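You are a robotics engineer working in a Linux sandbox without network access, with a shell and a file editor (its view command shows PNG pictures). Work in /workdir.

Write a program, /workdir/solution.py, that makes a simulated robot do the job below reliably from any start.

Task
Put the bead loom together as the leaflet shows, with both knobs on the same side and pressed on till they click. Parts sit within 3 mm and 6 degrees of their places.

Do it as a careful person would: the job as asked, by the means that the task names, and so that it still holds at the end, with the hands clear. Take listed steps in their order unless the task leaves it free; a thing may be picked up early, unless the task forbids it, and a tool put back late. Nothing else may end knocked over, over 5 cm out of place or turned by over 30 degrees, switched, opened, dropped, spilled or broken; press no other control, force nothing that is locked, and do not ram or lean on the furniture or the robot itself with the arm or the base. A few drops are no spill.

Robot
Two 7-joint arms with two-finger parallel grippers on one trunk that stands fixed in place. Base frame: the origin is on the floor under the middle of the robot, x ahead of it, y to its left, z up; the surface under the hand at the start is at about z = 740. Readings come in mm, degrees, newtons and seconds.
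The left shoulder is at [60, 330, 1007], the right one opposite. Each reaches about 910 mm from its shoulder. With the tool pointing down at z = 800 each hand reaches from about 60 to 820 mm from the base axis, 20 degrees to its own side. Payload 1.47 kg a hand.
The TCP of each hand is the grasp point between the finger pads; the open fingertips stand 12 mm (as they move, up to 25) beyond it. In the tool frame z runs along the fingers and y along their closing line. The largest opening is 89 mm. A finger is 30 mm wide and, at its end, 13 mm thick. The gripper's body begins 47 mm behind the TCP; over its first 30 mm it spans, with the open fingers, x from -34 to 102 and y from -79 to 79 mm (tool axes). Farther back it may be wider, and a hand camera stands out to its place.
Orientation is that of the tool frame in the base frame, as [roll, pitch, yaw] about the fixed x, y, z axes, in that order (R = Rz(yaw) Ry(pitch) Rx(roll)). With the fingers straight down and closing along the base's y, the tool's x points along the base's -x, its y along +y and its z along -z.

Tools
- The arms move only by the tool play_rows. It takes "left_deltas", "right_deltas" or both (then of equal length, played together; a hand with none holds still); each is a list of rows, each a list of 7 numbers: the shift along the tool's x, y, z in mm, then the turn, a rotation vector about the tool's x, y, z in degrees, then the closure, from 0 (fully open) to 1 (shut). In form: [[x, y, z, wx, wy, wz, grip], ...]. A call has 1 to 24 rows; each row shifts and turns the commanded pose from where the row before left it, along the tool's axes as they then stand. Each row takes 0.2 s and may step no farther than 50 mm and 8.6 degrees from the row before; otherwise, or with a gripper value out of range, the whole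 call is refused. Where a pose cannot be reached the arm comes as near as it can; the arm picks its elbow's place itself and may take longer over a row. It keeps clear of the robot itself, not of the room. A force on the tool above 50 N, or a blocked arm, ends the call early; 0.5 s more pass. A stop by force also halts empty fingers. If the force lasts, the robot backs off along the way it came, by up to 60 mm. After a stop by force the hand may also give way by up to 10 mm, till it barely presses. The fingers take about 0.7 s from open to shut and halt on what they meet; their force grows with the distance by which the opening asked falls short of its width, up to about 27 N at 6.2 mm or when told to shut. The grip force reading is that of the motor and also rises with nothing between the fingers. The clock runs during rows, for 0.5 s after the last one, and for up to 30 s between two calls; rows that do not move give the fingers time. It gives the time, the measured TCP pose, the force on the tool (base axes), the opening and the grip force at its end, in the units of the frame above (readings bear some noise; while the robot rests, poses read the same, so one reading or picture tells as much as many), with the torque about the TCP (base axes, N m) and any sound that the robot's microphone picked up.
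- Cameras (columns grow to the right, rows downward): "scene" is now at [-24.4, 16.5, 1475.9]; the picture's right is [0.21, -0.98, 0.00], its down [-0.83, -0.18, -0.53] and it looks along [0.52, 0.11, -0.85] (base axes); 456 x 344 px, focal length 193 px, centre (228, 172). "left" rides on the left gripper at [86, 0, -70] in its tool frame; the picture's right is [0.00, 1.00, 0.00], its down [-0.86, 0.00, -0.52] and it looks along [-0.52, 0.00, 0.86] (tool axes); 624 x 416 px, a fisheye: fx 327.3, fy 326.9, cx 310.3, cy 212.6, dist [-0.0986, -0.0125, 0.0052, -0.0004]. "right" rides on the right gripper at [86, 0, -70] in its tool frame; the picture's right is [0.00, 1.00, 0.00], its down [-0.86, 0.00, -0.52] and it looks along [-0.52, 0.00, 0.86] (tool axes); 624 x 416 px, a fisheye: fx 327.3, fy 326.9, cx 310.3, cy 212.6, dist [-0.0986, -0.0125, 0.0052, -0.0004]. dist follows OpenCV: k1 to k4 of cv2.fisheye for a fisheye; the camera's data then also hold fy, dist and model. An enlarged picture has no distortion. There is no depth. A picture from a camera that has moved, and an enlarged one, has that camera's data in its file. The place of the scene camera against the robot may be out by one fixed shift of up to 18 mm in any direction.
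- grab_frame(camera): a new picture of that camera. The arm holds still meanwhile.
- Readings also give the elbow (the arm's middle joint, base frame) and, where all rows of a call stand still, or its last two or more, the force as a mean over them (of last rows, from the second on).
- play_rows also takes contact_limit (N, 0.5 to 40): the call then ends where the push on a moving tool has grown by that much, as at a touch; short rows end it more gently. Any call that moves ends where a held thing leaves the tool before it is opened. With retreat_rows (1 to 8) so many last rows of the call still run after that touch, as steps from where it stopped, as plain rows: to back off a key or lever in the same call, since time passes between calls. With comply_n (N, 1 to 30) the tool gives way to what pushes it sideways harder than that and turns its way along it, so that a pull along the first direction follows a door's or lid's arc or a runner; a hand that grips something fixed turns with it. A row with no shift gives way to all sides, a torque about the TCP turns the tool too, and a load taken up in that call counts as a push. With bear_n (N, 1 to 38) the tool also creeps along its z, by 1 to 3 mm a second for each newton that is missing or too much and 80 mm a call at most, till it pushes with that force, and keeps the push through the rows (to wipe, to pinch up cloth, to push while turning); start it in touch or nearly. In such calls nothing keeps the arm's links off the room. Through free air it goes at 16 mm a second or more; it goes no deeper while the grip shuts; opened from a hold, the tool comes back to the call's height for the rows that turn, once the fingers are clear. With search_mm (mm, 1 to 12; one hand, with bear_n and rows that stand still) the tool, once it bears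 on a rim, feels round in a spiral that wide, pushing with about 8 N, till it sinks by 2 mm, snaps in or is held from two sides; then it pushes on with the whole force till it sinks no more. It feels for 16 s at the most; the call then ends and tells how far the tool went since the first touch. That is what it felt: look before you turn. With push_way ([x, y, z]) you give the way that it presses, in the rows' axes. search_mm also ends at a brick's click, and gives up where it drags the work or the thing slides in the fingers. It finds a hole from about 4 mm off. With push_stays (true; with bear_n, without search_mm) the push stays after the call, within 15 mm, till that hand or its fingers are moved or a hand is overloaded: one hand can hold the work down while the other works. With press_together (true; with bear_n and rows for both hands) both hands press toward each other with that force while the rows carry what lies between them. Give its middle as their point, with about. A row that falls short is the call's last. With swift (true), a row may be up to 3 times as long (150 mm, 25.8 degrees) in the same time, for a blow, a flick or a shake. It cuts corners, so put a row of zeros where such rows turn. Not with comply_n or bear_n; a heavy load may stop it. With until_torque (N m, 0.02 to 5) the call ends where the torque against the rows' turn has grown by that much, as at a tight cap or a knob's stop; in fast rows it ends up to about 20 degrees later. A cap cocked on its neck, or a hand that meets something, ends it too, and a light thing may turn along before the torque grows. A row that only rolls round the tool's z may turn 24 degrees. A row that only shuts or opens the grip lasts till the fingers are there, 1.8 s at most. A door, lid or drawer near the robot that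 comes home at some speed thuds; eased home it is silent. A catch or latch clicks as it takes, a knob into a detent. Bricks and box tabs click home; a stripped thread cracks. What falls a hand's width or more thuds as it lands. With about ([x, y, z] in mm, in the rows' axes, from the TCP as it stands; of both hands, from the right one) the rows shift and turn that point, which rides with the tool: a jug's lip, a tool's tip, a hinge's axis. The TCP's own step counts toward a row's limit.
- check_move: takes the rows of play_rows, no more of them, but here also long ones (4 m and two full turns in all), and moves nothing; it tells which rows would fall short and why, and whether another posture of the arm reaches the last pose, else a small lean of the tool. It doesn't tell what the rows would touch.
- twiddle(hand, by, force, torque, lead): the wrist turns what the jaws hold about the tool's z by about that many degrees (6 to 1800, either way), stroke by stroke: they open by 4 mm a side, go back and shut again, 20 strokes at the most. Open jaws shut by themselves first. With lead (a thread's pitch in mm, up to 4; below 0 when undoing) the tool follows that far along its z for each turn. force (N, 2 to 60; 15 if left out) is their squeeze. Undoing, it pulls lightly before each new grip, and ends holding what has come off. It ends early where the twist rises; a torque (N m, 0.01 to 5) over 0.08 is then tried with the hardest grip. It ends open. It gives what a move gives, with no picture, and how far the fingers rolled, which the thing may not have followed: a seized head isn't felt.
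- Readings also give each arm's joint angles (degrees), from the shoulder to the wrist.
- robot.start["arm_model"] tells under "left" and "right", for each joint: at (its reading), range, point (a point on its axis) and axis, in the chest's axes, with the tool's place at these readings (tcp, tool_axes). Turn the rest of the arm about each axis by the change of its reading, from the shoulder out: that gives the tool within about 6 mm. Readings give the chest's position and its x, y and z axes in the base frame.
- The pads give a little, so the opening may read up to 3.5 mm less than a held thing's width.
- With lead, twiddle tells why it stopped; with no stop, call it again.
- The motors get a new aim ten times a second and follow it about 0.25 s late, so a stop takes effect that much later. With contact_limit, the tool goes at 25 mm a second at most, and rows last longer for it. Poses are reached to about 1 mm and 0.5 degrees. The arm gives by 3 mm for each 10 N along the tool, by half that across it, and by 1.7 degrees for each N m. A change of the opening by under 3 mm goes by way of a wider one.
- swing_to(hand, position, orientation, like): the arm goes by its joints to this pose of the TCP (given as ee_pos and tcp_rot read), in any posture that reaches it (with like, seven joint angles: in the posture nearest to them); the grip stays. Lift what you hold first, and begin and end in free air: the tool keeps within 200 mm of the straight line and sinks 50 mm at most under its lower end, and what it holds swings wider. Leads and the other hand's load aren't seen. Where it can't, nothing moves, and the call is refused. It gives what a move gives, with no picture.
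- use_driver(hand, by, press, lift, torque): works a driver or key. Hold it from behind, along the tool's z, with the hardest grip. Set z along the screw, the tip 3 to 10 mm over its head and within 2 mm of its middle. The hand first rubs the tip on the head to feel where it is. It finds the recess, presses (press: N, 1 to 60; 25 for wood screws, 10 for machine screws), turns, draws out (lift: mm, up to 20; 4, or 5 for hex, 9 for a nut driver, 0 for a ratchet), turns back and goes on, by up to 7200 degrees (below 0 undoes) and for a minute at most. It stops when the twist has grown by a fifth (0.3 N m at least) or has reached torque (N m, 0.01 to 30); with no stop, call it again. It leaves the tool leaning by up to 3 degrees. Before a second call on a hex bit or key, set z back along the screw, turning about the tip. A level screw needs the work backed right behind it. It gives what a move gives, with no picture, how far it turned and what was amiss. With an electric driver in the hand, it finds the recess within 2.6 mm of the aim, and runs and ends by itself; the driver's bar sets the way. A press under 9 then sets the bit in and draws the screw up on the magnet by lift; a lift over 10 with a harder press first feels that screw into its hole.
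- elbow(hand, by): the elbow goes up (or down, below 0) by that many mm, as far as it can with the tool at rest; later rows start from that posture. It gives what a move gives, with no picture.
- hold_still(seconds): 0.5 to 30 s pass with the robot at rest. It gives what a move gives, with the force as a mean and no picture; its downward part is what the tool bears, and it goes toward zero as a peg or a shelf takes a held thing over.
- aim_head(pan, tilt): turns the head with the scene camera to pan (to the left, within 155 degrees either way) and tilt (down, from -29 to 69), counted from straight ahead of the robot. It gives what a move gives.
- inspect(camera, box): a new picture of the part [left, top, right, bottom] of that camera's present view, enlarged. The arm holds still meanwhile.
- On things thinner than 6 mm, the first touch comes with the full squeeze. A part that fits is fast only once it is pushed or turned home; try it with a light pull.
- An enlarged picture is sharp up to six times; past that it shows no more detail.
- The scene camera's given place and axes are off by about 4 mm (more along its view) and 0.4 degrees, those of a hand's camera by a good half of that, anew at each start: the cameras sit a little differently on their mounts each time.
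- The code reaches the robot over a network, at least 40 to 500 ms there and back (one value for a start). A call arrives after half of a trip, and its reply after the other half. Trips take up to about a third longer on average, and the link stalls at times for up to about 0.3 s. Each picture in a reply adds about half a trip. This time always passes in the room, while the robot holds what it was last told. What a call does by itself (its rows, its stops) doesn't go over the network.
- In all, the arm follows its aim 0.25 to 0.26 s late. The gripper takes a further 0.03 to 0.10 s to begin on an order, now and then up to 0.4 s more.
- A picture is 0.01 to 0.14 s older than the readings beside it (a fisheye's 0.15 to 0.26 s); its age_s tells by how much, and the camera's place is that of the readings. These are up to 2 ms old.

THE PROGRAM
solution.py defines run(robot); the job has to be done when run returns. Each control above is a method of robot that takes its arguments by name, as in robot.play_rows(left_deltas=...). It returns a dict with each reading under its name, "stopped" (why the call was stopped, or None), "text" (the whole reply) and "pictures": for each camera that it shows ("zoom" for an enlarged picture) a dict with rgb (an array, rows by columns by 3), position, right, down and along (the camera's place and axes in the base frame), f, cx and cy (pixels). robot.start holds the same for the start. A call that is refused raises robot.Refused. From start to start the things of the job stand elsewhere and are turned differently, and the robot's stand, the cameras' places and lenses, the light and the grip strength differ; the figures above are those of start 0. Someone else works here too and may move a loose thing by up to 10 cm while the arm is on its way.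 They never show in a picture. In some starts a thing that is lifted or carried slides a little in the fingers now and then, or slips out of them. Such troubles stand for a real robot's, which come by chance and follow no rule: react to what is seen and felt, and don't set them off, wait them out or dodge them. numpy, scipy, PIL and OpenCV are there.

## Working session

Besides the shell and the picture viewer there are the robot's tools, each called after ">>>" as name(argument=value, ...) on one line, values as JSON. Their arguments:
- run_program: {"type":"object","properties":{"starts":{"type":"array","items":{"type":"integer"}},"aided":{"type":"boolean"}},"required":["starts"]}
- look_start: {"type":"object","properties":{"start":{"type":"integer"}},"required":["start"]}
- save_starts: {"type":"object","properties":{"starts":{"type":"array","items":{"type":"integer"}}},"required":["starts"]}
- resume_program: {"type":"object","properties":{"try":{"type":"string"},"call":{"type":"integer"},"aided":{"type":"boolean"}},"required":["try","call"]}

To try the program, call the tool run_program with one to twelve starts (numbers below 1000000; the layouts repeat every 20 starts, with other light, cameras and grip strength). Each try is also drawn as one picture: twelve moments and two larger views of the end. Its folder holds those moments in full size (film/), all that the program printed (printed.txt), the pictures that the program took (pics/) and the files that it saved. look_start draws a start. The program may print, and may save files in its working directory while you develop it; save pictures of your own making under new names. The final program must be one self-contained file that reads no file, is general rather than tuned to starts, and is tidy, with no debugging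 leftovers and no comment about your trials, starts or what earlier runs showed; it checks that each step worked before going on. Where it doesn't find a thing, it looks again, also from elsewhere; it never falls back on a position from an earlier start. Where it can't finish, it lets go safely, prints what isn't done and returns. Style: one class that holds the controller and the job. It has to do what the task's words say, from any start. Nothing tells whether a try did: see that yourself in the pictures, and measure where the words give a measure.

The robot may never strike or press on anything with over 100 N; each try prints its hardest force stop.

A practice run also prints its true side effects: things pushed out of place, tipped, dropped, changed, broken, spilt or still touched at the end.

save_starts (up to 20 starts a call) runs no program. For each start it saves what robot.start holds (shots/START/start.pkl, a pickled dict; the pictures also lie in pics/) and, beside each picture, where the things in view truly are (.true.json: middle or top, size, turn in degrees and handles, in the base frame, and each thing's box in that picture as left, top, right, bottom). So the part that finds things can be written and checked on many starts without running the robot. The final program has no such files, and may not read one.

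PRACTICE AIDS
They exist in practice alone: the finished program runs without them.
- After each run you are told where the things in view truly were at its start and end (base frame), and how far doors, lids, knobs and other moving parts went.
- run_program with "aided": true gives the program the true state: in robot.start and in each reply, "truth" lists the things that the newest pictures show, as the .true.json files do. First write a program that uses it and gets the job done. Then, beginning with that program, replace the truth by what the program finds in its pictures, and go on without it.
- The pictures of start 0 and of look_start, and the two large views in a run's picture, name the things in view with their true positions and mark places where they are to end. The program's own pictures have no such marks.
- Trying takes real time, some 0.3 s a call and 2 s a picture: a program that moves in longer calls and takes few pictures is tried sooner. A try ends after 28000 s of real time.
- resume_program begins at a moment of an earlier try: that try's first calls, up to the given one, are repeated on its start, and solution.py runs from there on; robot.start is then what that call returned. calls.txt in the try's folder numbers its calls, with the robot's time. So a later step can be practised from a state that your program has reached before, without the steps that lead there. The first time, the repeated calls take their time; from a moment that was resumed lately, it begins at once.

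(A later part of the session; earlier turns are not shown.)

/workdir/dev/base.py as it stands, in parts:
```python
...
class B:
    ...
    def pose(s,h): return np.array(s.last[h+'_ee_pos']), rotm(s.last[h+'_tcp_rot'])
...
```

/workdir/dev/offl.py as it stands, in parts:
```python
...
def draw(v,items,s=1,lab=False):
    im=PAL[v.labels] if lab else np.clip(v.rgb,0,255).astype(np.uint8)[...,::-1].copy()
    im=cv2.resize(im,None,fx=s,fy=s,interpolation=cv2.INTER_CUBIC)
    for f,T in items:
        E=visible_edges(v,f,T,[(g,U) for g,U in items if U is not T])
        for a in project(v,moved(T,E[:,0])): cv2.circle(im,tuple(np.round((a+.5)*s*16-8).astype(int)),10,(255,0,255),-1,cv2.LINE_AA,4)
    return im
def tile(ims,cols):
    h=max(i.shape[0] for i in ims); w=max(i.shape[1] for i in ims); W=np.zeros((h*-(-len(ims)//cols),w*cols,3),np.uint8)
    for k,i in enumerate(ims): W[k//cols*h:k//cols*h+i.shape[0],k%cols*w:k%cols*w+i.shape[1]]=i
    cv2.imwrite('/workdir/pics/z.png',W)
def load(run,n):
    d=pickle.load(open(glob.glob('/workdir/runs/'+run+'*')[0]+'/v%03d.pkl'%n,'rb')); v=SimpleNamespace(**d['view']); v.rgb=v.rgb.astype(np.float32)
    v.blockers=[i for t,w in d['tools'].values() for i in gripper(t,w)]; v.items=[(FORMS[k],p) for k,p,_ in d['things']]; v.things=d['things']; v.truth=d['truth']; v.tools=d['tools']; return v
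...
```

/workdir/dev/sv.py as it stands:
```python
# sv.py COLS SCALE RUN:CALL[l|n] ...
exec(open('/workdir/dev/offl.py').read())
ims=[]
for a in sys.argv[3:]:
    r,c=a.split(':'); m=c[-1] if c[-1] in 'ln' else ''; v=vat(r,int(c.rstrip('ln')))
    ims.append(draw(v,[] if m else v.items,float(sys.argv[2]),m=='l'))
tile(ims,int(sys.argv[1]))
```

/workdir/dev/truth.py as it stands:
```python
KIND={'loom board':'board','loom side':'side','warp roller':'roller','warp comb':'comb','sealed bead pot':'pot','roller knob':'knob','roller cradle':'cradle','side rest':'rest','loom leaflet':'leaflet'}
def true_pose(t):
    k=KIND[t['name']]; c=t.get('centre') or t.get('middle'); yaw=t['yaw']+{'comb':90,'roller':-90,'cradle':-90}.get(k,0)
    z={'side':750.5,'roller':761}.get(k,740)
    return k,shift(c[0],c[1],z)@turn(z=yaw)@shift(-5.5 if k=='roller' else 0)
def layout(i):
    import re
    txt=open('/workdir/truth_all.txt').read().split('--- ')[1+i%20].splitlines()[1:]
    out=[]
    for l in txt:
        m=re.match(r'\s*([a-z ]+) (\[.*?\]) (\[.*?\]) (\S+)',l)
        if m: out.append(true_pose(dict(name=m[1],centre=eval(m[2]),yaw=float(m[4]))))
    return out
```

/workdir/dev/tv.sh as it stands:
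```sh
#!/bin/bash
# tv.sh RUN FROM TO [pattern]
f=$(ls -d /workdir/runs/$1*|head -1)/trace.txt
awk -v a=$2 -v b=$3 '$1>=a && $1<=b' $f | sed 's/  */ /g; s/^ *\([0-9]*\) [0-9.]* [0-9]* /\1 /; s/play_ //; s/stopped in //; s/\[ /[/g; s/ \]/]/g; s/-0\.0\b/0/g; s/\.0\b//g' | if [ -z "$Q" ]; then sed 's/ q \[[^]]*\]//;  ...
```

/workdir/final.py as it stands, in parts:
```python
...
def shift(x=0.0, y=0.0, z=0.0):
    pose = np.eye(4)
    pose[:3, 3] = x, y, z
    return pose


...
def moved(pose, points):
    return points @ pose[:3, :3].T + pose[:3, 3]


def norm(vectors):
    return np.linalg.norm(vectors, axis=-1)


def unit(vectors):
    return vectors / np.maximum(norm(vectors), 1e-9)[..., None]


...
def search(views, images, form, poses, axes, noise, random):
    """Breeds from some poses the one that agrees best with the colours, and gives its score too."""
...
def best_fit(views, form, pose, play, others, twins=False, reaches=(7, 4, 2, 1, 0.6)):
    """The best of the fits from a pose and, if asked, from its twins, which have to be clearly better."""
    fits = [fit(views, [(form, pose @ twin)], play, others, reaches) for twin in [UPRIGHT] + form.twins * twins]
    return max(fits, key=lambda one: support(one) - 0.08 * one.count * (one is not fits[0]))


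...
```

```bash
cd /workdir; f(){ W=175 dev/tv.sh $1 $2 $3 | grep -v 'fit fit\|shoot\|> meas\|travel\|park\|> check_h' | sed 's/STOP row \([0-9]*\).*/STOP\1/'; echo; }; f 023_start26 105 112; f 023_start21 172 200; f 023_start25 156 182
```

```text
105 . right 13 [475.4 -79.9 817.6] [179.8 0. 103.] F [-0.4 -1.3 -0.9] w 12.2 
106 < check_hold None <76.6 -0.3 39.4|180 0 180>err[-0. -1.3 0.4] yaw -77/-77 tilt 0
107 < measure True board<494.5 2.7 740.4|0 0 103.2>err[-0.5 -0.3 0.4] yaw -77/103.2 tilt 0
107 < measure_loom True board<494.5 2.7 740.4|0 0 103.2>err[-0.5 -0.3 0.4] yaw -77/103.2 tilt 0
108 . right 2 [475.1 -79.9 808.8] [179.8 0. 103.] F [0.6 -0.6 -0.4] w 12.2 
109 . swing right 0 [475. -80.1 804.9] [179.9 0. 103.] F [-0.9 0. -0.8] w 12.2 
109 > insert right slot:side<0 38 14|0 0 0>
110 . right 9 cont3 [475.2 -81.3 801.9] [179.9 0.1 103.] F [-0.1 -0.7 -1.] w 12.2 STOP4
110 > wiggle right slot:side<0 38 14|0 0 0> 3
111 . right 24 bear3 [474.9 -80.5 794.1] [180. 0.1 103.1] F [1. 1.1 -0.6] w 12.2 
112 . right 2 cont3 [475. -80.8 794.1] [180. 0.1 103.1] F [-0.4 0.1 -0.3] w 12.2 STOP2
112 < insert True 
112 > withdraw right

172 . right 4 [456.9 43.5 844.3] [-179.8 0. 2.1] F [-0.1 -0.1 -0.8] w 21.4 
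173 < check_hold None <5.1 0.1 16.4|0 0 -180>err[0. 0.4 1.9] yaw -88/-177.9 tilt 89
174 < measure_loom True board<466.6 -75.8 740.2|0 0 92.3>err[-0.4 -0.8 0.2] yaw -88/92.3 tilt 0
175 . right 2 [456.6 43.5 838.5] [-179.8 -7.8 2.5] F [-0.1 -0.2 -0.9] w 21.4 
176 . swing right 0 [456.8 43. 833.] [-179.9 -7.8 2.4] F [0.4 -0.5 -0.2] w 21.4 
177 . right 17 cont6 [457.2 43.3 823.] [-179.8 0.2 2.4] F [-0.5 0.6 0.7] w 21.4 
177 > insert right slot:roller<119.5 0 50.8|0 0 90>
178 . right 12 cont3 [457. 43.7 810.] [-179.8 0.2 2.4] F [-0.1 0.7 1.9] w 21.4 STOP11
178 > wiggle right slot:roller<119.5 0 50.8|0 0 90> 3
179 . right 24 bear3 [456.2 43. 809.7] [-179.8 -0.1 2.3] F [-0.4 -0.5 2.5] w 21.4 
180 . right 3 cont3 [456.6 43. 809.5] [-179.9 0. 2.3] F [0.3 0.2 0.8] w 21.4 STOP3
180 > wiggle right slot:roller<119.5 0 50.8|0 0 90> 3
181 . right 24 bear3 [456.6 43.5 809.5] [-179.8 -0.1 2.3] F [-0.7 -0.1 4.5] w 21.4 
181 < insert False 
182 . right 8 [457. 43.4 837.7] [-179.9 0. 2.3] F [-0.5 -0.3 -0.8] w 21.4 
183 . right 1 [458.1 43.7 840.1] [179.6 0.1 2.3] F [-0.1 0.7 0.2] w 21.4 
184 > side_view left roller<463.2 43.7 823.7|-179.6 -0.1 -177.7>
185 . left 1 [400.1 459.6 1020.3] [-179.7 -0.3 -0.1] F [1. 0.5 -0.5] w 88.6 
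185 > look_at left [456.9 43.5 823.8] 290 272.30 -58
187 . left 24 [452.2 181.4 955.3] [-179.9 26.8 92.3] F [1. -0.1 -0.6] w 88.6 
187 < look_at True 
190 . left 24 [397.9 460. 1019.2] [179.8 -0.3 0.1] F [-0.2 0.5 -0.1] w 88.6 
190 < side_view [view#43] 
190 < check_hold None <4.8 0 17.3|0 0.8 -180>err[-0.4 -0.4 1.] yaw -88/-177.7 tilt 89
191 < measure_loom True board<466.8 -75.6 740.2|0 0 92.2>err[-0.2 -0.6 0.2] yaw -88/92.2 tilt 0
192 . right 2 [458.5 43.7 837.8] [180. 7.4 2.3] F [-0.5 -0.3 0.1] w 21.4 
193 . swing right 0 [457.3 43.8 834.6] [179.9 7.4 2.4] F [-0.7 -0.5 0.1] w 21.4 
194 . right 17 cont6 [457.6 43.3 824.7] [-180. -0.8 2.3] F [-0.1 -0.2 0.2] w 21.4 
194 > insert right slot:roller<119.5 0 50.8|0 0 90>
195 . right 13 cont3 [457.7 43.9 808.9] [-180. -0.8 2.3] F [0.4 0.2 -0.5] w 21.4 STOP12
195 < insert True 
195 > withdraw right
196 . right 1 [457.4 43.6 808.8] [-180. -0.8 2.3] F [0.6 -0.2 0.2] w 34.5 
197 . right 5 [457.1 43.6 854.] [-180. -0.8 2.3] F [0.5 -0.1 -1.] w 34.5 
199 < measure_loom True board<467 -75.5 740.2|0 0 92.3>err[0. -0.5 0.2] yaw -88/92.3 tilt 0
199 < seated 0.92 roller
199 > advance slot:roller<-119.5 0 50.8|0 0 90>
199 > pairing [slot:roller<-119.5 0 50.8|0 0 90>]
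199 < direct_plan plan(right,-0.1,w22,grip<5 0 15.3|180 0 180>,<526.2 -342.8 776.5|-180 0 -4.5> <466.8 -195.1 806.3|-180 0 2.3>) 
199 < pairing [[roller<531.2 -343.2 761.2|180 0 175.5>],-0.14] 
199 < direct_plan plan(right,-0.1,w22,grip<5 0 15.3|180 0 180>,<526.2 -342.8 776.5|-180 0 -4.5> <466.8 -195.1 806.3|-180 0 2.3>) 
199 > grasp right roller<531.2 -343.2 761.2|180 0 175.5> <526.2 -342.8 776.5|-180 0 -4.5> 22
200 . right 1 [456.9 43.6 853.7] [-180. -0.8 2.3] F [0.7 0. 0.1] w 34.5 

156 . right 8 [471.3 71.2 841.] [179.7 0. 0.7] F [0.4 0.1 0.2] w 21.7 
157 < check_hold None <5.4 -0.2 15.6|0 0.2 179.9>err[-0.4 0.3 2.4] yaw -89/-179.2 tilt 89
158 < measure_loom True board<479.6 -48.5 740.3|0 0 90.5>err[-0.4 0.5 0.3] yaw -90/90.5 tilt 0
159 . right 2 [472. 70. 833.6] [179.7 -8.1 0.7] F [0. -0.5 -0.3] w 21.7 
160 . swing right 0 [473.6 70.9 831.9] [-180. -8.1 0.3] F [-0.2 0.1 -0.8] w 21.7 
161 . right 17 cont6 [472.9 71.8 822.4] [-179.9 -0.2 0.4] F [0.2 1.4 -0.2] w 21.7 
161 > insert right slot:roller<119.5 0 50.8|0 0 90>
162 . right 12 cont3 [472.9 71.1 809.5] [-179.9 -0.2 0.4] F [-0.7 -1.6 0.] w 21.7 STOP11
162 > wiggle right slot:roller<119.5 0 50.8|0 0 90> 3
163 . right 24 bear3 [472.5 70.8 809.4] [-179.9 -0.3 0.4] F [-0.2 0.7 1.2] w 21.7 
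164 . right 4 cont3 [472.7 70.9 809.3] [-179.9 -0.5 0.3] F [0.2 -0.4 -0.7] w 21.7 STOP3
164 > wiggle right slot:roller<119.5 0 50.8|0 0 90> 3
165 . right 24 bear3 [471.9 70.9 809.8] [179.8 -0.2 0.5] F [-0.5 -0.5 3.1] w 21.7 
165 < insert False 
166 . right 8 [472.3 70.8 837.7] [179.8 -0.1 0.4] F [-0.3 -0.3 -0.7] w 21.7 
167 . right 1 [473.2 70.8 838.7] [-179.7 -0.1 0.4] F [0.3 0.1 -0.1] w 21.7 
168 > side_view left roller<478.6 71.1 823.1|179.7 -0.1 -179.5>
169 . left 1 [398. 461.1 1018.6] [179.9 0. 0.2] F [0.5 -0.5 -0.3] w 88.4 
169 > look_at left [472.5 71.1 822.9] 290 270.40 -58
171 . left 24 [471.7 208.8 952.8] [179.9 26.7 90.2] F [0.7 -0.1 0.4] w 88.4 
171 < look_at True 
174 . left 24 [398.3 459.8 1020.6] [179.9 0.3 0.2] F [-0.3 -0.3 -0.3] w 88.4 
174 < side_view [view#39] 
174 < check_hold None <5.4 -0.2 17.2|0 1.2 179.8>err[-0.2 -0. 1.1] yaw -90/-179.4 tilt 89
175 < measure_loom True board<479.5 -48.1 740.3|0 0 90.6>err[-0.5 -0.1 0.3] yaw -90/90.6 tilt 0
176 . right 2 [472.6 71.5 838.2] [-179.8 6.7 0.4] F [0. -0.4 0.] w 21.7 
177 . swing right 0 [472.5 70.7 834.6] [-179.9 6.7 0.4] F [-0.8 0. 0.1] w 21.7 
178 . right 17 cont6 [473.5 71.5 824.5] [179.9 -1.2 0.4] F [0.3 -0.7 0.4] w 21.7 
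178 > insert right slot:roller<119.5 0 50.8|0 0 90>
179 . right 13 cont3 [472.8 71.4 808.9] [179.9 -1.2 0.4] F [-0.2 -0.2 1.2] w 21.7 STOP13
179 < insert True 
179 > withdraw right
180 . right 1 [472.7 71.4 808.9] [179.9 -1.2 0.4] F [-0.1 0.1 0.1] w 34.3 
181 . right 5 [472. 70.8 853.2] [179.9 -1.2 0.4] F [0.2 -0.9 -0.5] w 34.3 
```

```bash
cd /workdir; f(){ W=175 dev/tv.sh $1 $2 $3 | grep -v "shoot\|> meas\|travel\|park\|> check_h\|look_at\|$4" | sed 's/STOP row \([0-9]*\).*/STOP\1/'; echo; }; f 023_start22 92 112 'xxx' | cut -c1-130 | grep -v '^1.. \. '; f 023_start23 218 276 'fit fit\| \. '; f 023_start21 232 275 'fit fit\| \. '
```

```text
92 fit fit(0.79,92)<501.2 379.8 752.6|0 0 128>
92 fit fit(0.84,92)<501.5 381.1 752.4|-1.2 -1.1 128>
92 < check_hold None <4 0 36.4|169.3 10.5 -46>err[0.2 -1.2 0.7] yaw 7/128 tilt 0
92 > advance slot:pot<0 0 4|0 0 0>
92 < direct_plan plan(left,0.3,w48,grip<3.9 -3.9 36.2|-180 14.9 -45>,<366.4 -2.2 780.5|-180 14.9 -99.7>) 
92 > place left slot:pot<0 0 4|0 0 0>
92 < direct_plan plan(left,0.3,w48,grip<3.9 -3.9 36.2|-180 14.9 -45>,<366.4 -2.2 780.5|-180 14.9 -99.7>) 
94 . left 24 [402.4 97.7 810.8] [180. 14.9 -52.6] F [0.1 -0.5 -0.4] w 47.5 
95 . left 11 [366.7 -1.6 805.6] [179.9 15. -99.6] F [-0.8 0.5 -0.9] w 0.1 STOP11
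95 ! place the left hand was stopped on its way: row 11 (left hand): the held thing left the tool; the commanded pose is now the m
95 ! advance the left hand was stopped on its way: row 11 (left hand): the held thing left the tool; the commanded pose is now the
95 > recover
95 > forget pot<367.6 3.9 769.4|0 0.1 -54.6>
95 > withdraw left
96 . left 1 [366.7 -1.9 806.1] [180. 14.9 -99.6] F [0.9 0.5 0.7] w 12.6 
97 . left 5 [363.2 -13.7 849.3] [-180. 14.9 -99.7] F [0. 0.1 0.7] w 12.6 
97 > check_loom
99 . left 24 [396. 405.5 1001.5] [-179.9 1.6 -11.6] F [0.3 -0.9 -0.2] w 12.6 

220 < measure True knob<396.7 -276.7 740.9|0 0 -101.5>err[-1.3 8.3 0.9] yaw -102/-101.5 tilt 0
223 < measure False knob<396.7 -276.7 740.9|0 0 -101.5>err[-1.3 8.3 0.9] yaw -102/-101.5 tilt 0
223 > forget knob<396.7 -276.7 740.9|0 0 -101.5>
223 ! grasp the knob is not where it was
223 ! advance the knob is not where it was
223 > recover
223 > withdraw right
224 > advance slot:knob<46 0 0|0 90 0>
224 > seek
235 > find cup [view#53,view#54,view#55] arr(10940, 2) False
235 > find knob [view#53,view#54,view#55] arr(10940, 2) True
235 < find fit(0.98,160)<397.2 -283.9 740.9|0 0 -157.4> knoberr[-0.8 1.1 0.9] yaw -102/-157.4 tilt 0
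235 > examine knob <397.2 -283.9 740.9|0 0 -157.4>
247 > find knob [view#56,view#57,view#58] arr(143, 2) True
247 < find fit(0.53,160)<397.1 -284.6 740.9|0 0 -158.8> knoberr[-0.9 0.4 0.9] yaw -102/-158.8 tilt 0
247 > pairing [slot:knob<46 0 0|0 90 0>,slot:knob<46 0 0|0 90 0>]
247 < direct_plan plan(right,2.5,w32,grip<-5.9 0 29.5|180 45 180>,<538.8 -294.2 770.4|-180 45 -67.1> <370.2 -24.1 796.8|140.8 -37.7 35.5>) 
247 < direct_plan plan(right,4.4,w32,grip<5.9 0 29.5|180 -45 180>,<535.8 -294.6 770.4|180 -45 82.9> <334 206.2 796.9|140.8 37.7 162.4>) 
247 < direct_plan plan(right,2.3,w32,grip<-5.9 0 29.5|180 45 180>,<401.7 -288.3 770.4|180 45 -38.8> <370.2 -24.1 796.8|140.8 -37.7 35.5>) 
247 < direct_plan plan(right,5,w32,grip<-5.9 0 29.5|180 -45 0>,<397.7 -290.4 770.4|180 -45 96.2> <334 206.2 796.9|140.8 37.7 162.4>) 
247 < pairing [[knob<397.1 -284.6 740.9|0 0 -158.8>,knob<536.5 -288.7 740.9|0 0 22.9>],7.13] 
247 < direct_plan plan(right,2.3,w32,grip<-5.9 0 29.5|180 45 180>,<401.7 -288.3 770.4|180 45 -38.8> <370.2 -24.1 796.8|140.8 -37.7 35.5>) 
249 > grasp right knob<397.1 -284.6 740.9|0 0 -158.8> <401.7 -288.3 770.4|180 45 -38.8> 32
253 < measure True knob<398.9 -286.7 740.9|0 0 -161.2>err[0.9 -1.7 0.9] yaw -102/-161.2 tilt 0
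256 < measure True knob<402 -290.4 740.9|0 0 -161.2>err[3.9 -5.4 0.9] yaw -102/-161.2 tilt 0
256 ! grasp the knob lies otherwise than it seemed
256 ! advance the knob lies otherwise than it seemed
256 > recover
256 > withdraw right
257 > advance slot:knob<46 0 0|0 90 0>
257 > pairing [slot:knob<46 0 0|0 90 0>,slot:knob<46 0 0|0 90 0>]
257 < direct_plan plan(right,2.5,w32,grip<-5.9 0 29.5|180 45 180>,<538.8 -294.2 770.4|-180 45 -67.1> <370.2 -24.1 796.8|140.8 -37.7 35.5>) 
257 < direct_plan plan(right,4.4,w32,grip<5.9 0 29.5|180 -45 180>,<535.8 -294.6 770.4|180 -45 82.9> <334 206.2 796.9|140.8 37.7 162.4>) 
257 < direct_plan plan(right,2.3,w32,grip<-5.9 0 29.5|180 45 180>,<406.4 -294.3 770.4|180 45 -41.2> <370.2 -24.1 796.8|140.8 -37.7 35.5>) 
257 < direct_plan plan(right,5,w32,grip<5.9 0 29.5|180 -45 180>,<402.3 -296.3 770.4|180 -45 93.8> <334 206.2 796.9|140.8 37.7 162.4>) 
257 < pairing [[knob<402 -290.4 740.9|0 0 -161.2>,knob<536.5 -288.7 740.9|0 0 22.9>],7.13] 
257 < direct_plan plan(right,2.3,w32,grip<-5.9 0 29.5|180 45 180>,<406.4 -294.3 770.4|180 45 -41.2> <370.2 -24.1 796.8|140.8 -37.7 35.5>) 
257 > grasp right knob<402 -290.4 740.9|0 0 -161.2> <406.4 -294.3 770.4|180 45 -41.2> 32
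261 < measure True knob<400.3 -287.9 740.8|0 0 -160>err[2.3 -2.9 0.8] yaw -102/-160 tilt 0
264 < measure True knob<402.9 -291.9 740.8|0 0 -159.8>err[4.9 -6.9 0.8] yaw -102/-159.8 tilt 0
264 ! grasp the knob lies otherwise than it seemed
264 ! advance the knob lies otherwise than it seemed
264 > recover
264 > withdraw right
265 > advance slot:knob<46 0 0|0 90 0>
265 > pairing [slot:knob<46 0 0|0 90 0>,slot:knob<46 0 0|0 90 0>]
265 < direct_plan plan(right,2.5,w32,grip<-5.9 0 29.5|180 45 180>,<538.8 -294.2 770.4|-180 45 -67.1> <370.2 -24.1 796.8|140.8 -37.7 35.5>) 
265 < direct_plan plan(right,4.4,w32,grip<5.9 0 29.5|180 -45 180>,<535.8 -294.6 770.4|180 -45 82.9> <334 206.2 796.9|140.8 37.7 162.4>) 
265 < direct_plan plan(right,2.3,w32,grip<-5.9 0 29.5|180 45 180>,<407.5 -295.7 770.4|180 45 -39.8> <370.2 -24.1 796.8|140.8 -37.7 35.5>) 
265 < direct_plan plan(right,5,w32,grip<-5.9 0 29.5|180 -45 0>,<403.5 -297.8 770.4|180 -45 95.2> <334 206.2 796.9|140.8 37.7 162.4>) 
265 < pairing [[knob<402.9 -291.9 740.8|0 0 -159.8>,knob<536.5 -288.7 740.9|0 0 22.9>],7.13] 
265 < direct_plan plan(right,2.3,w32,grip<-5.9 0 29.5|180 45 180>,<407.5 -295.7 770.4|180 45 -39.8> <370.2 -24.1 796.8|140.8 -37.7 35.5>) 
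265 > grasp right knob<402.9 -291.9 740.8|0 0 -159.8> <407.5 -295.7 770.4|180 45 -39.8> 32
269 < measure True knob<399.9 -287.4 740.8|0 0 -153.3>err[1.9 -2.4 0.8] yaw -102/-153.3 tilt 0
272 < measure True knob<401.3 -287.7 740.8|0 0 -153.2>err[3.3 -2.7 0.8] yaw -102/-153.2 tilt 0
274 < grasp <-3 5.2 30.1|180 45.1 120> 
276 < check_hold None <17.2 -0.1 25.7|-138.9 -20.8 112.1>err[4.4 -2.3 1.] yaw -102/-153.3 tilt 0
276 > advance slot:knob<46 0 0|0 90 0>
276 < direct_plan plan(right,1.3,w32,grip<-3 5.3 30.3|180 45.2 120>,<369.4 -24.2 797|140.9 -37.6 35.3>) 
276 > place right slot:knob<46 0 0|0 90 0>
276 < direct_plan plan(right,1.3,w32,grip<-3 5.3 30.3|180 45.2 120>,<369.4 -24.2 797|140.9 -37.6 35.3>) 

232 < grasp <5.5 0 29.6|180 44.9 0> 
234 < check_hold None <17 0 24.9|180 44.9 0>err[-0.2 -1.9 0.6] yaw -36/-86.3 tilt 0
234 > advance slot:knob<46 0 0|0 90 0>
234 < direct_plan plan(right,1.6,w32,grip<5.5 0 29.6|-180 44.9 0>,<386.1 42.5 796.4|159.2 -43.1 16.9>) 
234 > place right slot:knob<46 0 0|0 90 0>
234 < direct_plan plan(right,1.6,w32,grip<5.5 0 29.6|-180 44.9 0>,<386.1 42.5 796.4|159.2 -43.1 16.9>) 
236 ! place the right hand was stopped on its way: row 24 (right hand): the held thing left the tool; the commanded pose is now the measured one
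236 ! advance the right hand was stopped on its way: row 24 (right hand): the held thing left the tool; the commanded pose is now the measured one
236 > recover
236 > forget knob<436.7 -193.7 850.5|-14.4 -49.7 -21.8>
236 > withdraw right
238 > advance slot:knob<46 0 0|0 90 0>
238 > seek
250 > find knob [view#57,view#58,view#59] arr(13116, 2) True
250 < find fit(0.96,219)<463.3 -277.2 758.2|180 0 -154.2> knoberr[-0.7 -0.2 0.2] yaw 101/-154.2 tilt 180
250 > examine knob <463.3 -277.2 758.2|180 0 -154.2>
262 > find knob [view#60,view#61,view#62] arr(146, 2) True
262 < find fit(0.83,207)<463.5 -277.3 758.2|180 0 -153.3> knoberr[-0.5 -0.3 0.2] yaw 101/-153.3 tilt 180
262 > pairing [slot:knob<46 0 0|0 90 0>,slot:knob<46 0 0|0 90 0>]
262 < direct_plan plan(left,2.1,w32,grip<-5.9 0 29.5|180 45 180>,<358.4 4.7 769.8|180 45 -135.5> <386.4 38.1 796.2|-140.8 -37.7 -24.2>) 
262 < direct_plan plan(left,4,w32,grip<-5.9 0 29.5|180 -45 0>,<357.5 5.9 769.8|180 -45 29.5> <396 -194.8 796.2|-140.8 37.7 -151.1>) 
262 < pairing [[knob<362.6 8.8 740.2|0 0 -135.5>,knob<463.5 -277.3 758.2|180 0 -153.3>],18.51] 
262 < direct_plan plan(left,2.1,w32,grip<-5.9 0 29.5|180 45 180>,<358.4 4.7 769.8|180 45 -135.5> <386.4 38.1 796.2|-140.8 -37.7 -24.2>) 
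264 > grasp left knob<362.6 8.8 740.2|0 0 -135.5> <358.4 4.7 769.8|180 45 -135.5> 32
269 < measure True knob<366.6 11.8 740.2|0 0 -138>err[2.6 2.8 0.2] yaw -145/-138 tilt 0
272 < measure True knob<364.7 10.2 740.2|0 0 -139.4>err[0.7 1.2 0.2] yaw -145/-139.4 tilt 0
274 < grasp <5.4 0 29.6|180 44.8 0> 
```

```bash
cd /workdir; python dev/sv.py 4 0.7 023_start23:220 023_start23:253 023_start23:256 023_start23:256l 023_start23:272 023_start23:276 023_start21:269 023_start21:269l; W=150 dev/tv.sh 023_start23 220 256 'fit fit\|< meas' | tail -42 | cut -c1-80 | grep -v '^2[34]'; grep '< calibrate' runs/023_start*/trace.txt | cut -c1-200
```

```text
253 fit fit(0.44,56)<397.9 -286 740.9|0 0 -157.3>
253 fit fit(0.71,56)<398.9 -286.7 740.9|0 0 -161.2>
253 < measure True knob<398.9 -286.7 740.9|0 0 -161.2>err[0.9 -1.7 0.9] yaw -102
256 fit fit(0.58,56)<402 -290.4 740.9|0 0 -161.2>
256 < measure True knob<402 -290.4 740.9|0 0 -161.2>err[3.9 -5.4 0.9] yaw -102/-
runs/023_start21/trace.txt: 82  189.6    37 < calibrate True [[-2.15, 3.58, 1.18, 0.09, -0.18, 0.01], [1.09, -0.22, 1.91, 0.01, 0.2, -0.02]] table 740.24
runs/023_start22/trace.txt: 81  187.9    40 < calibrate True [[1.23, -0.67, 0.56, 0.01, -0.03, -0.13], [-0.14, 2.33, -5.76, 0.2, -0.37, 0.19]] table 740.38
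runs/023_start23/trace.txt: 64  144.8    29 < calibrate True [[-0.14, -2.82, -6.86, 0.22, 0.09, -0.02], [-0.08, -0.94, 0.01, 0.13, -0.08, -0.03]] table 740.87
runs/023_start25/trace.txt: 65  144.9    30 < calibrate True [[1.13, -0.43, 2.37, -0.09, 0.15, -0.1], [0.01, 1.15, -1.09, 0.08, 0.03, 0.08]] table 740.29
runs/023_start26/trace.txt: 66  176.5    29 < calibrate True [[0.04, -0.14, 0.24, -0.03, 0.09, 0.02], [-1.53, -0.03, -3.43, 0.13, 0.0, -0.12]] table 740.45
runs/023_start28/trace.txt: 65  152.0    29 < calibrate True [[-2.28, -0.29, -0.33, -0.1, -0.15, 0.11], [-1.4, 1.12, -0.61, 0.11, -0.08, -0.11]] table 740.47
```

View /workdir/pics/z.png

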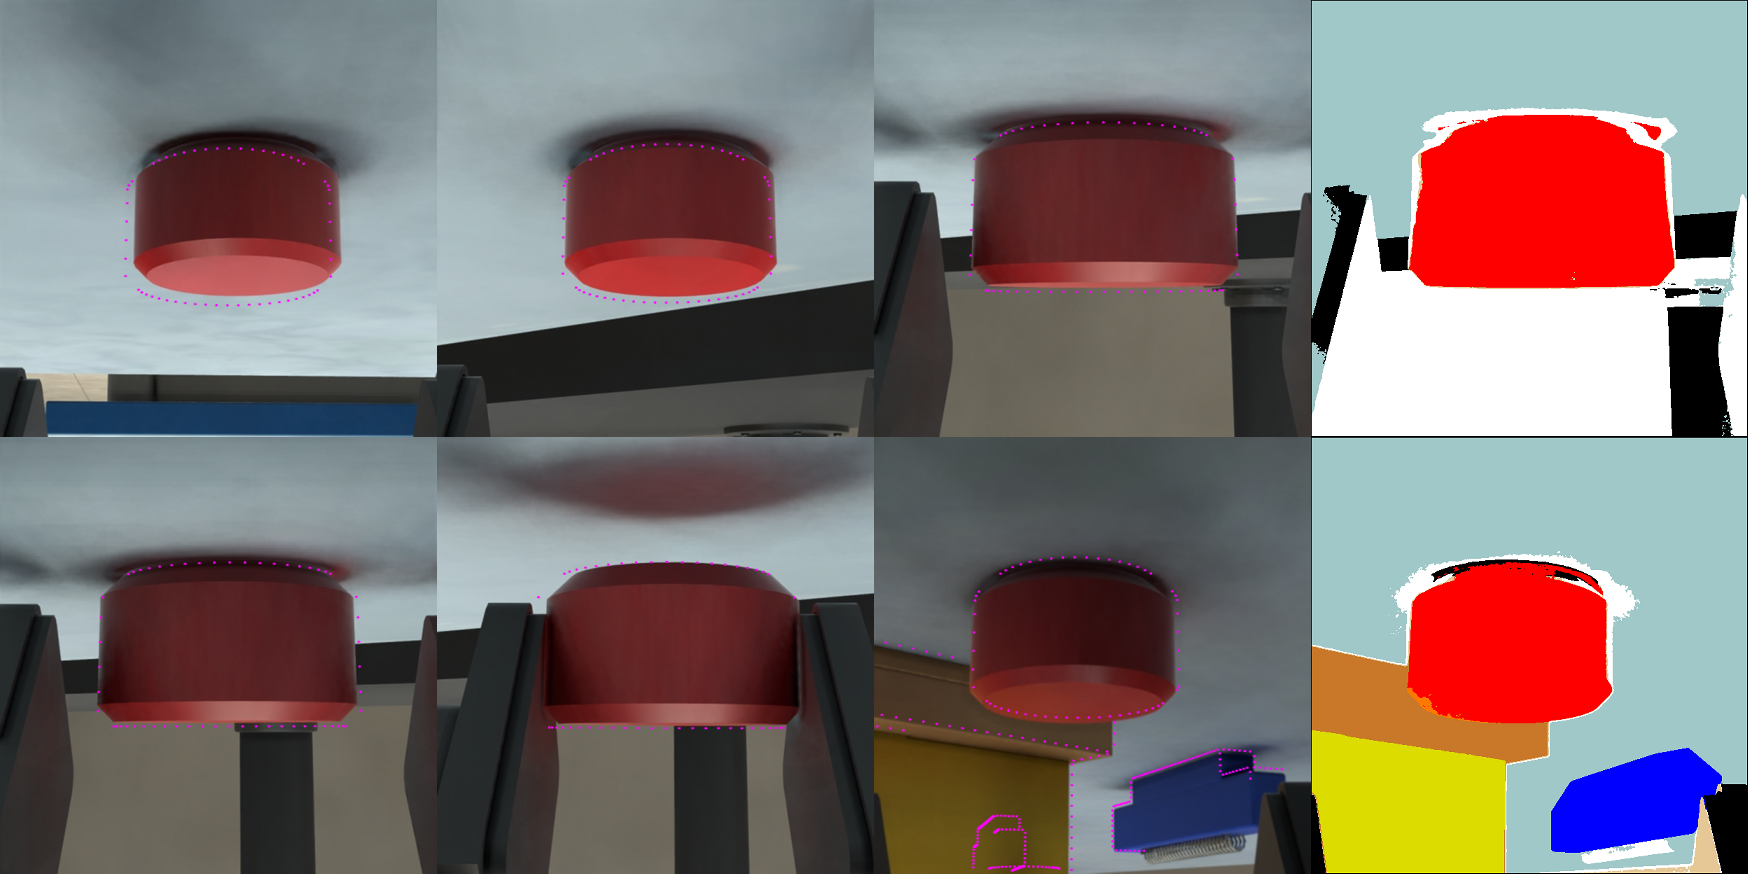

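```bash
cd /workdir; cat > dev/zt.py <<'E'
exec(open('/workdir/dev/offl.py').read())
import re,collections
K={'loom board':'board','loom side':'side','warp roller':'roller','warp comb':'comb','sealed bead pot':'pot','roller knob':'knob'}
res=collections.defaultdict(list)
for run in sorted(glob.glob('/workdir/runs/02[23]*')):
    name=run.split('/')[-1]
    for l in open(run+'/trace.txt'):
        m=re.search(r'> measure (\w+)<(\S+) (\S+) (\S+)\|.*?\[view#(\d+)\]',l)
        if not m or m[1]=='board': continue
        v=load(name,int(m[5])); p=np.array([float(m[i]) for i in (2,3,4)])
        k=min(range(len(v.things)),key=lambda i:norm(v.things[i][1][:3,3]-p)); form,pose=v.items[k]
        if v.things[k][2]: continue
        c=moved(pose,form.middle); ts=[np.array(t.get('centre') or t.get('middle')) for t in v.truth if K.get(t['name'])==m[1]]
        if not ts: continue
        t=min(ts,key=lambda t:norm(t-c))
        if norm(t-c)>9 or (m[1]=='knob' and pose[2,2]<0.9): continue
        others=[it for i,it in enumerate(v.items) if i!=k]
        e=np.degrees(np.arcsin(unit(v.camera[:3,3]-c)[2])); row=[]
        for z in (0.02,0.3,0.7,2):
            f=best_fit([v],form,pose,(8,8,z,.02,.02,8),others); d=moved(f.pose,form.middle)-t
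            row+=[norm(d[:2]),d[2],f.share]
        res[m[1],'low' if e<30 else 'high'].append(row)
np.set_printoptions(precision=2,suppress=True,linewidth=200)
for k,r in sorted(res.items()):
    r=np.array(r); print(k,len(r),'rms xy',np.sqrt((r[:,0::3]**2).mean(0)),'max',r[:,0::3].max(0),'dz',r[:,1::3].mean(0),'sd',r[:,1::3].std(0),'share',r[:,2::3].mean(0))
E
time python dev/zt.py
```

```text
('comb', 'high') 26 rms xy [0.95 1.02 1.11 1.15] max [1.64 1.69 1.73 1.78] dz [-0.05 -0.2  -0.34 -0.41] sd [0.2  0.24 0.33 0.39] share [0.97 0.97 0.97 0.97]
('comb', 'low') 2 rms xy [1.15 1.85 2.23 2.42] max [1.49 2.48 2.7  2.76] dz [-0.21 -0.58 -0.8  -0.93] sd [0.   0.01 0.17 0.27] share [0.94 0.95 0.96 0.96]
('knob', 'high') 8 rms xy [0.92 0.92 0.92 0.92] max [1.56 1.56 1.56 1.56] dz [0.53 0.66 0.72 0.72] sd [0.2  0.34 0.44 0.5 ] share [0.89 0.89 0.89 0.89]
('knob', 'low') 26 rms xy [4.51 3.11 3.11 3.06] max [10.88  7.48  6.92  6.71] dz [0.51 0.31 0.24 0.22] sd [0.24 0.32 0.44 0.49] share [0.68 0.76 0.77 0.77]
('pot', 'high') 14 rms xy [1.46 0.92 0.65 0.6 ] max [2.57 2.06 1.17 1.13] dz [0.5  0.87 1.18 1.25] sd [0.19 0.3  0.49 0.5 ] share [0.87 0.89 0.89 0.88]
('roller', 'high') 28 rms xy [0.72 0.84 1.35 2.89] max [1.07 1.35 3.66 4.89] dz [0.45 0.85 1.36 2.6 ] sd [0.19 0.28 0.58 1.16] share [0.82 0.85 0.84 0.83]
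('side', 'high') 22 rms xy [1.19 1.26 1.4  1.82] max [2.38 2.29 2.33 3.54] dz [ 0.22  0.13 -0.12 -0.59] sd [0.2  0.2  0.25 0.47] share [0.97 0.96 0.97 0.97]
('side', 'low') 6 rms xy [1.33 1.2  1.07 0.51] max [2.79 2.6  2.32 0.86] dz [0.09 0.36 0.6  0.7 ] sd [0.06 0.26 0.39 0.41] share [0.88 0.89 0.91 0.93]
real	0m47.974s
user	0m47.607s
sys	0m0.280s
```

```bash
cd /workdir; cat > dev/zt2.py <<'E'
exec(open('/workdir/dev/offl.py').read())
import re,collections
np.set_printoptions(precision=1,suppress=True,linewidth=200)
ims=[]
for run in sorted(glob.glob('/workdir/runs/02[23]*')):
    name=run.split('/')[-1]
    for l in open(run+'/trace.txt'):
        m=re.search(r'> measure (knob)<(\S+) (\S+) (\S+)\|.*?\[view#(\d+)\]',l)
        if not m: continue
        v=load(name,int(m[5])); p=np.array([float(m[i]) for i in (2,3,4)])
        k=min(range(len(v.things)),key=lambda i:norm(v.things[i][1][:3,3]-p)); form,pose=v.items[k]
        c=moved(pose,form.middle); ts=[np.array(t.get('centre') or t.get('middle')) for t in v.truth if t['name']=='roller knob']
        t=min(ts,key=lambda t:norm(t-c))
        if norm(t-c)>9 or pose[2,2]<0.9: continue
        w=v.camera[:3,3]-c; e=np.degrees(np.arcsin(unit(w)[2])); h=unit(w*(1,1,0)); T=shift(t[0],t[1],740.2)
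        f=best_fit([v],form,T,(8,8,1,.02,.02,8),[]); d=moved(f.pose,form.middle)-t
        print(name,m[5],v.hand,'el %.0f dist %.0f toward %.1f lat %.1f dz %.1f share %.2f'%(e,norm(w),d@h,np.cross(h,d)[2],d[2],f.share),'start toward %.1f'%((c-t)@h))
        if e<30 and len(ims)<6 and int(m[5])%3==0: ims.append(draw(v,[(form,T)],0.9))
tile(ims,3)
E
python dev/zt2.py
```

```text
022_start11 60 right el 16 dist 154 toward 0.0 lat -0.4 dz -0.2 share 0.80 start toward -0.1
022_start11 61 right el 5 dist 116 toward 2.5 lat -0.8 dz -0.1 share 0.68 start toward 1.3
022_start11 72 right el 80 dist 163 toward 0.6 lat 0.3 dz 0.3 share 0.85 start toward 0.4
022_start11 73 right el 89 dist 130 toward -0.9 lat 0.2 dz 0.7 share 0.94 start toward -0.7
023_start21 54 right el 15 dist 153 toward -5.0 lat 0.5 dz -0.7 share 0.88 start toward -0.4
023_start21 55 right el 4 dist 116 toward 2.9 lat -0.2 dz 0.4 share 0.75 start toward -1.9
023_start21 63 left el 17 dist 153 toward -0.7 lat -0.3 dz 0.8 share 0.69 start toward 1.1
023_start21 64 left el 6 dist 116 toward 1.4 lat -0.5 dz 0.8 share 0.78 start toward -3.8
023_start22 53 right el 15 dist 160 toward -3.6 lat -0.6 dz -0.8 share 0.76 start toward 0.4
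023_start22 54 right el 5 dist 122 toward 2.7 lat -0.9 dz 0.2 share 0.81 start toward 1.9
023_start22 64 right el 80 dist 171 toward 1.2 lat 0.6 dz 0.4 share 0.83 start toward 0.8
023_start22 65 right el 88 dist 136 toward 0.1 lat -1.6 dz 0.4 share 0.94 start toward -0.0
023_start23 51 right el 16 dist 153 toward 6.9 lat 0.4 dz 0.4 share 0.63 start toward 1.1
023_start23 52 right el 5 dist 115 toward 4.5 lat -0.1 dz -0.5 share 0.68 start toward 8.4
023_start23 59 right el 15 dist 151 toward -3.0 lat -0.9 dz -0.5 share 0.81 start toward -1.0
023_start23 60 right el 5 dist 116 toward 2.9 lat -0.8 dz 0.2 share 0.73 start toward 1.8
023_start23 61 right el 16 dist 154 toward 0.6 lat -0.6 dz 0.2 share 0.80 start toward 6.5
023_start23 62 right el 5 dist 117 toward 3.6 lat -0.1 dz 0.1 share 0.69 start toward 3.6
023_start23 63 right el 15 dist 154 toward -3.7 lat -0.4 dz -0.5 share 0.80 start toward 8.2
023_start23 64 right el 4 dist 119 toward 3.0 lat -0.7 dz 0.2 share 0.69 start toward 3.0
023_start23 74 right el 80 dist 166 toward 0.5 lat 0.2 dz 1.1 share 0.83 start toward -0.2
023_start23 75 right el 88 dist 131 toward -0.6 lat -0.4 dz 1.7 share 0.94 start toward -0.5
023_start25 51 right el 16 dist 155 toward 4.6 lat 0.6 dz 1.0 share 0.73 start toward 0.4
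023_start25 52 right el 5 dist 118 toward 3.3 lat 0.9 dz 0.6 share 0.75 start toward 0.8
023_start25 69 right el 15 dist 154 toward -1.8 lat -0.1 dz 0.5 share 0.93 start toward -0.2
023_start25 70 right el 4 dist 119 toward 2.2 lat 0.2 dz 1.1 share 0.75 start toward -2.5
023_start26 47 right el 16 dist 157 toward 0.1 lat 0.2 dz 0.1 share 0.78 start toward 0.8
023_start26 48 right el 6 dist 120 toward 2.0 lat 0.7 dz 0.1 share 0.69 start toward 1.8
023_start26 58 left el 81 dist 166 toward 0.1 lat 0.2 dz 0.2 share 0.86 start toward 0.3
023_start26 59 left el 88 dist 133 toward -0.3 lat 0.2 dz 0.8 share 0.94 start toward -0.1
023_start28 47 right el 16 dist 155 toward 1.4 lat -0.5 dz 0.3 share 0.81 start toward -0.3
023_start28 48 right el 5 dist 117 toward 3.5 lat -0.7 dz 0.2 share 0.83 start toward 2.0
023_start28 58 right el 16 dist 155 toward 4.7 lat -0.6 dz 0.9 share 0.75 start toward -0.8
023_start28 59 right el 6 dist 116 toward 2.0 lat -0.6 dz -0.0 share 0.73 start toward 3.3
```

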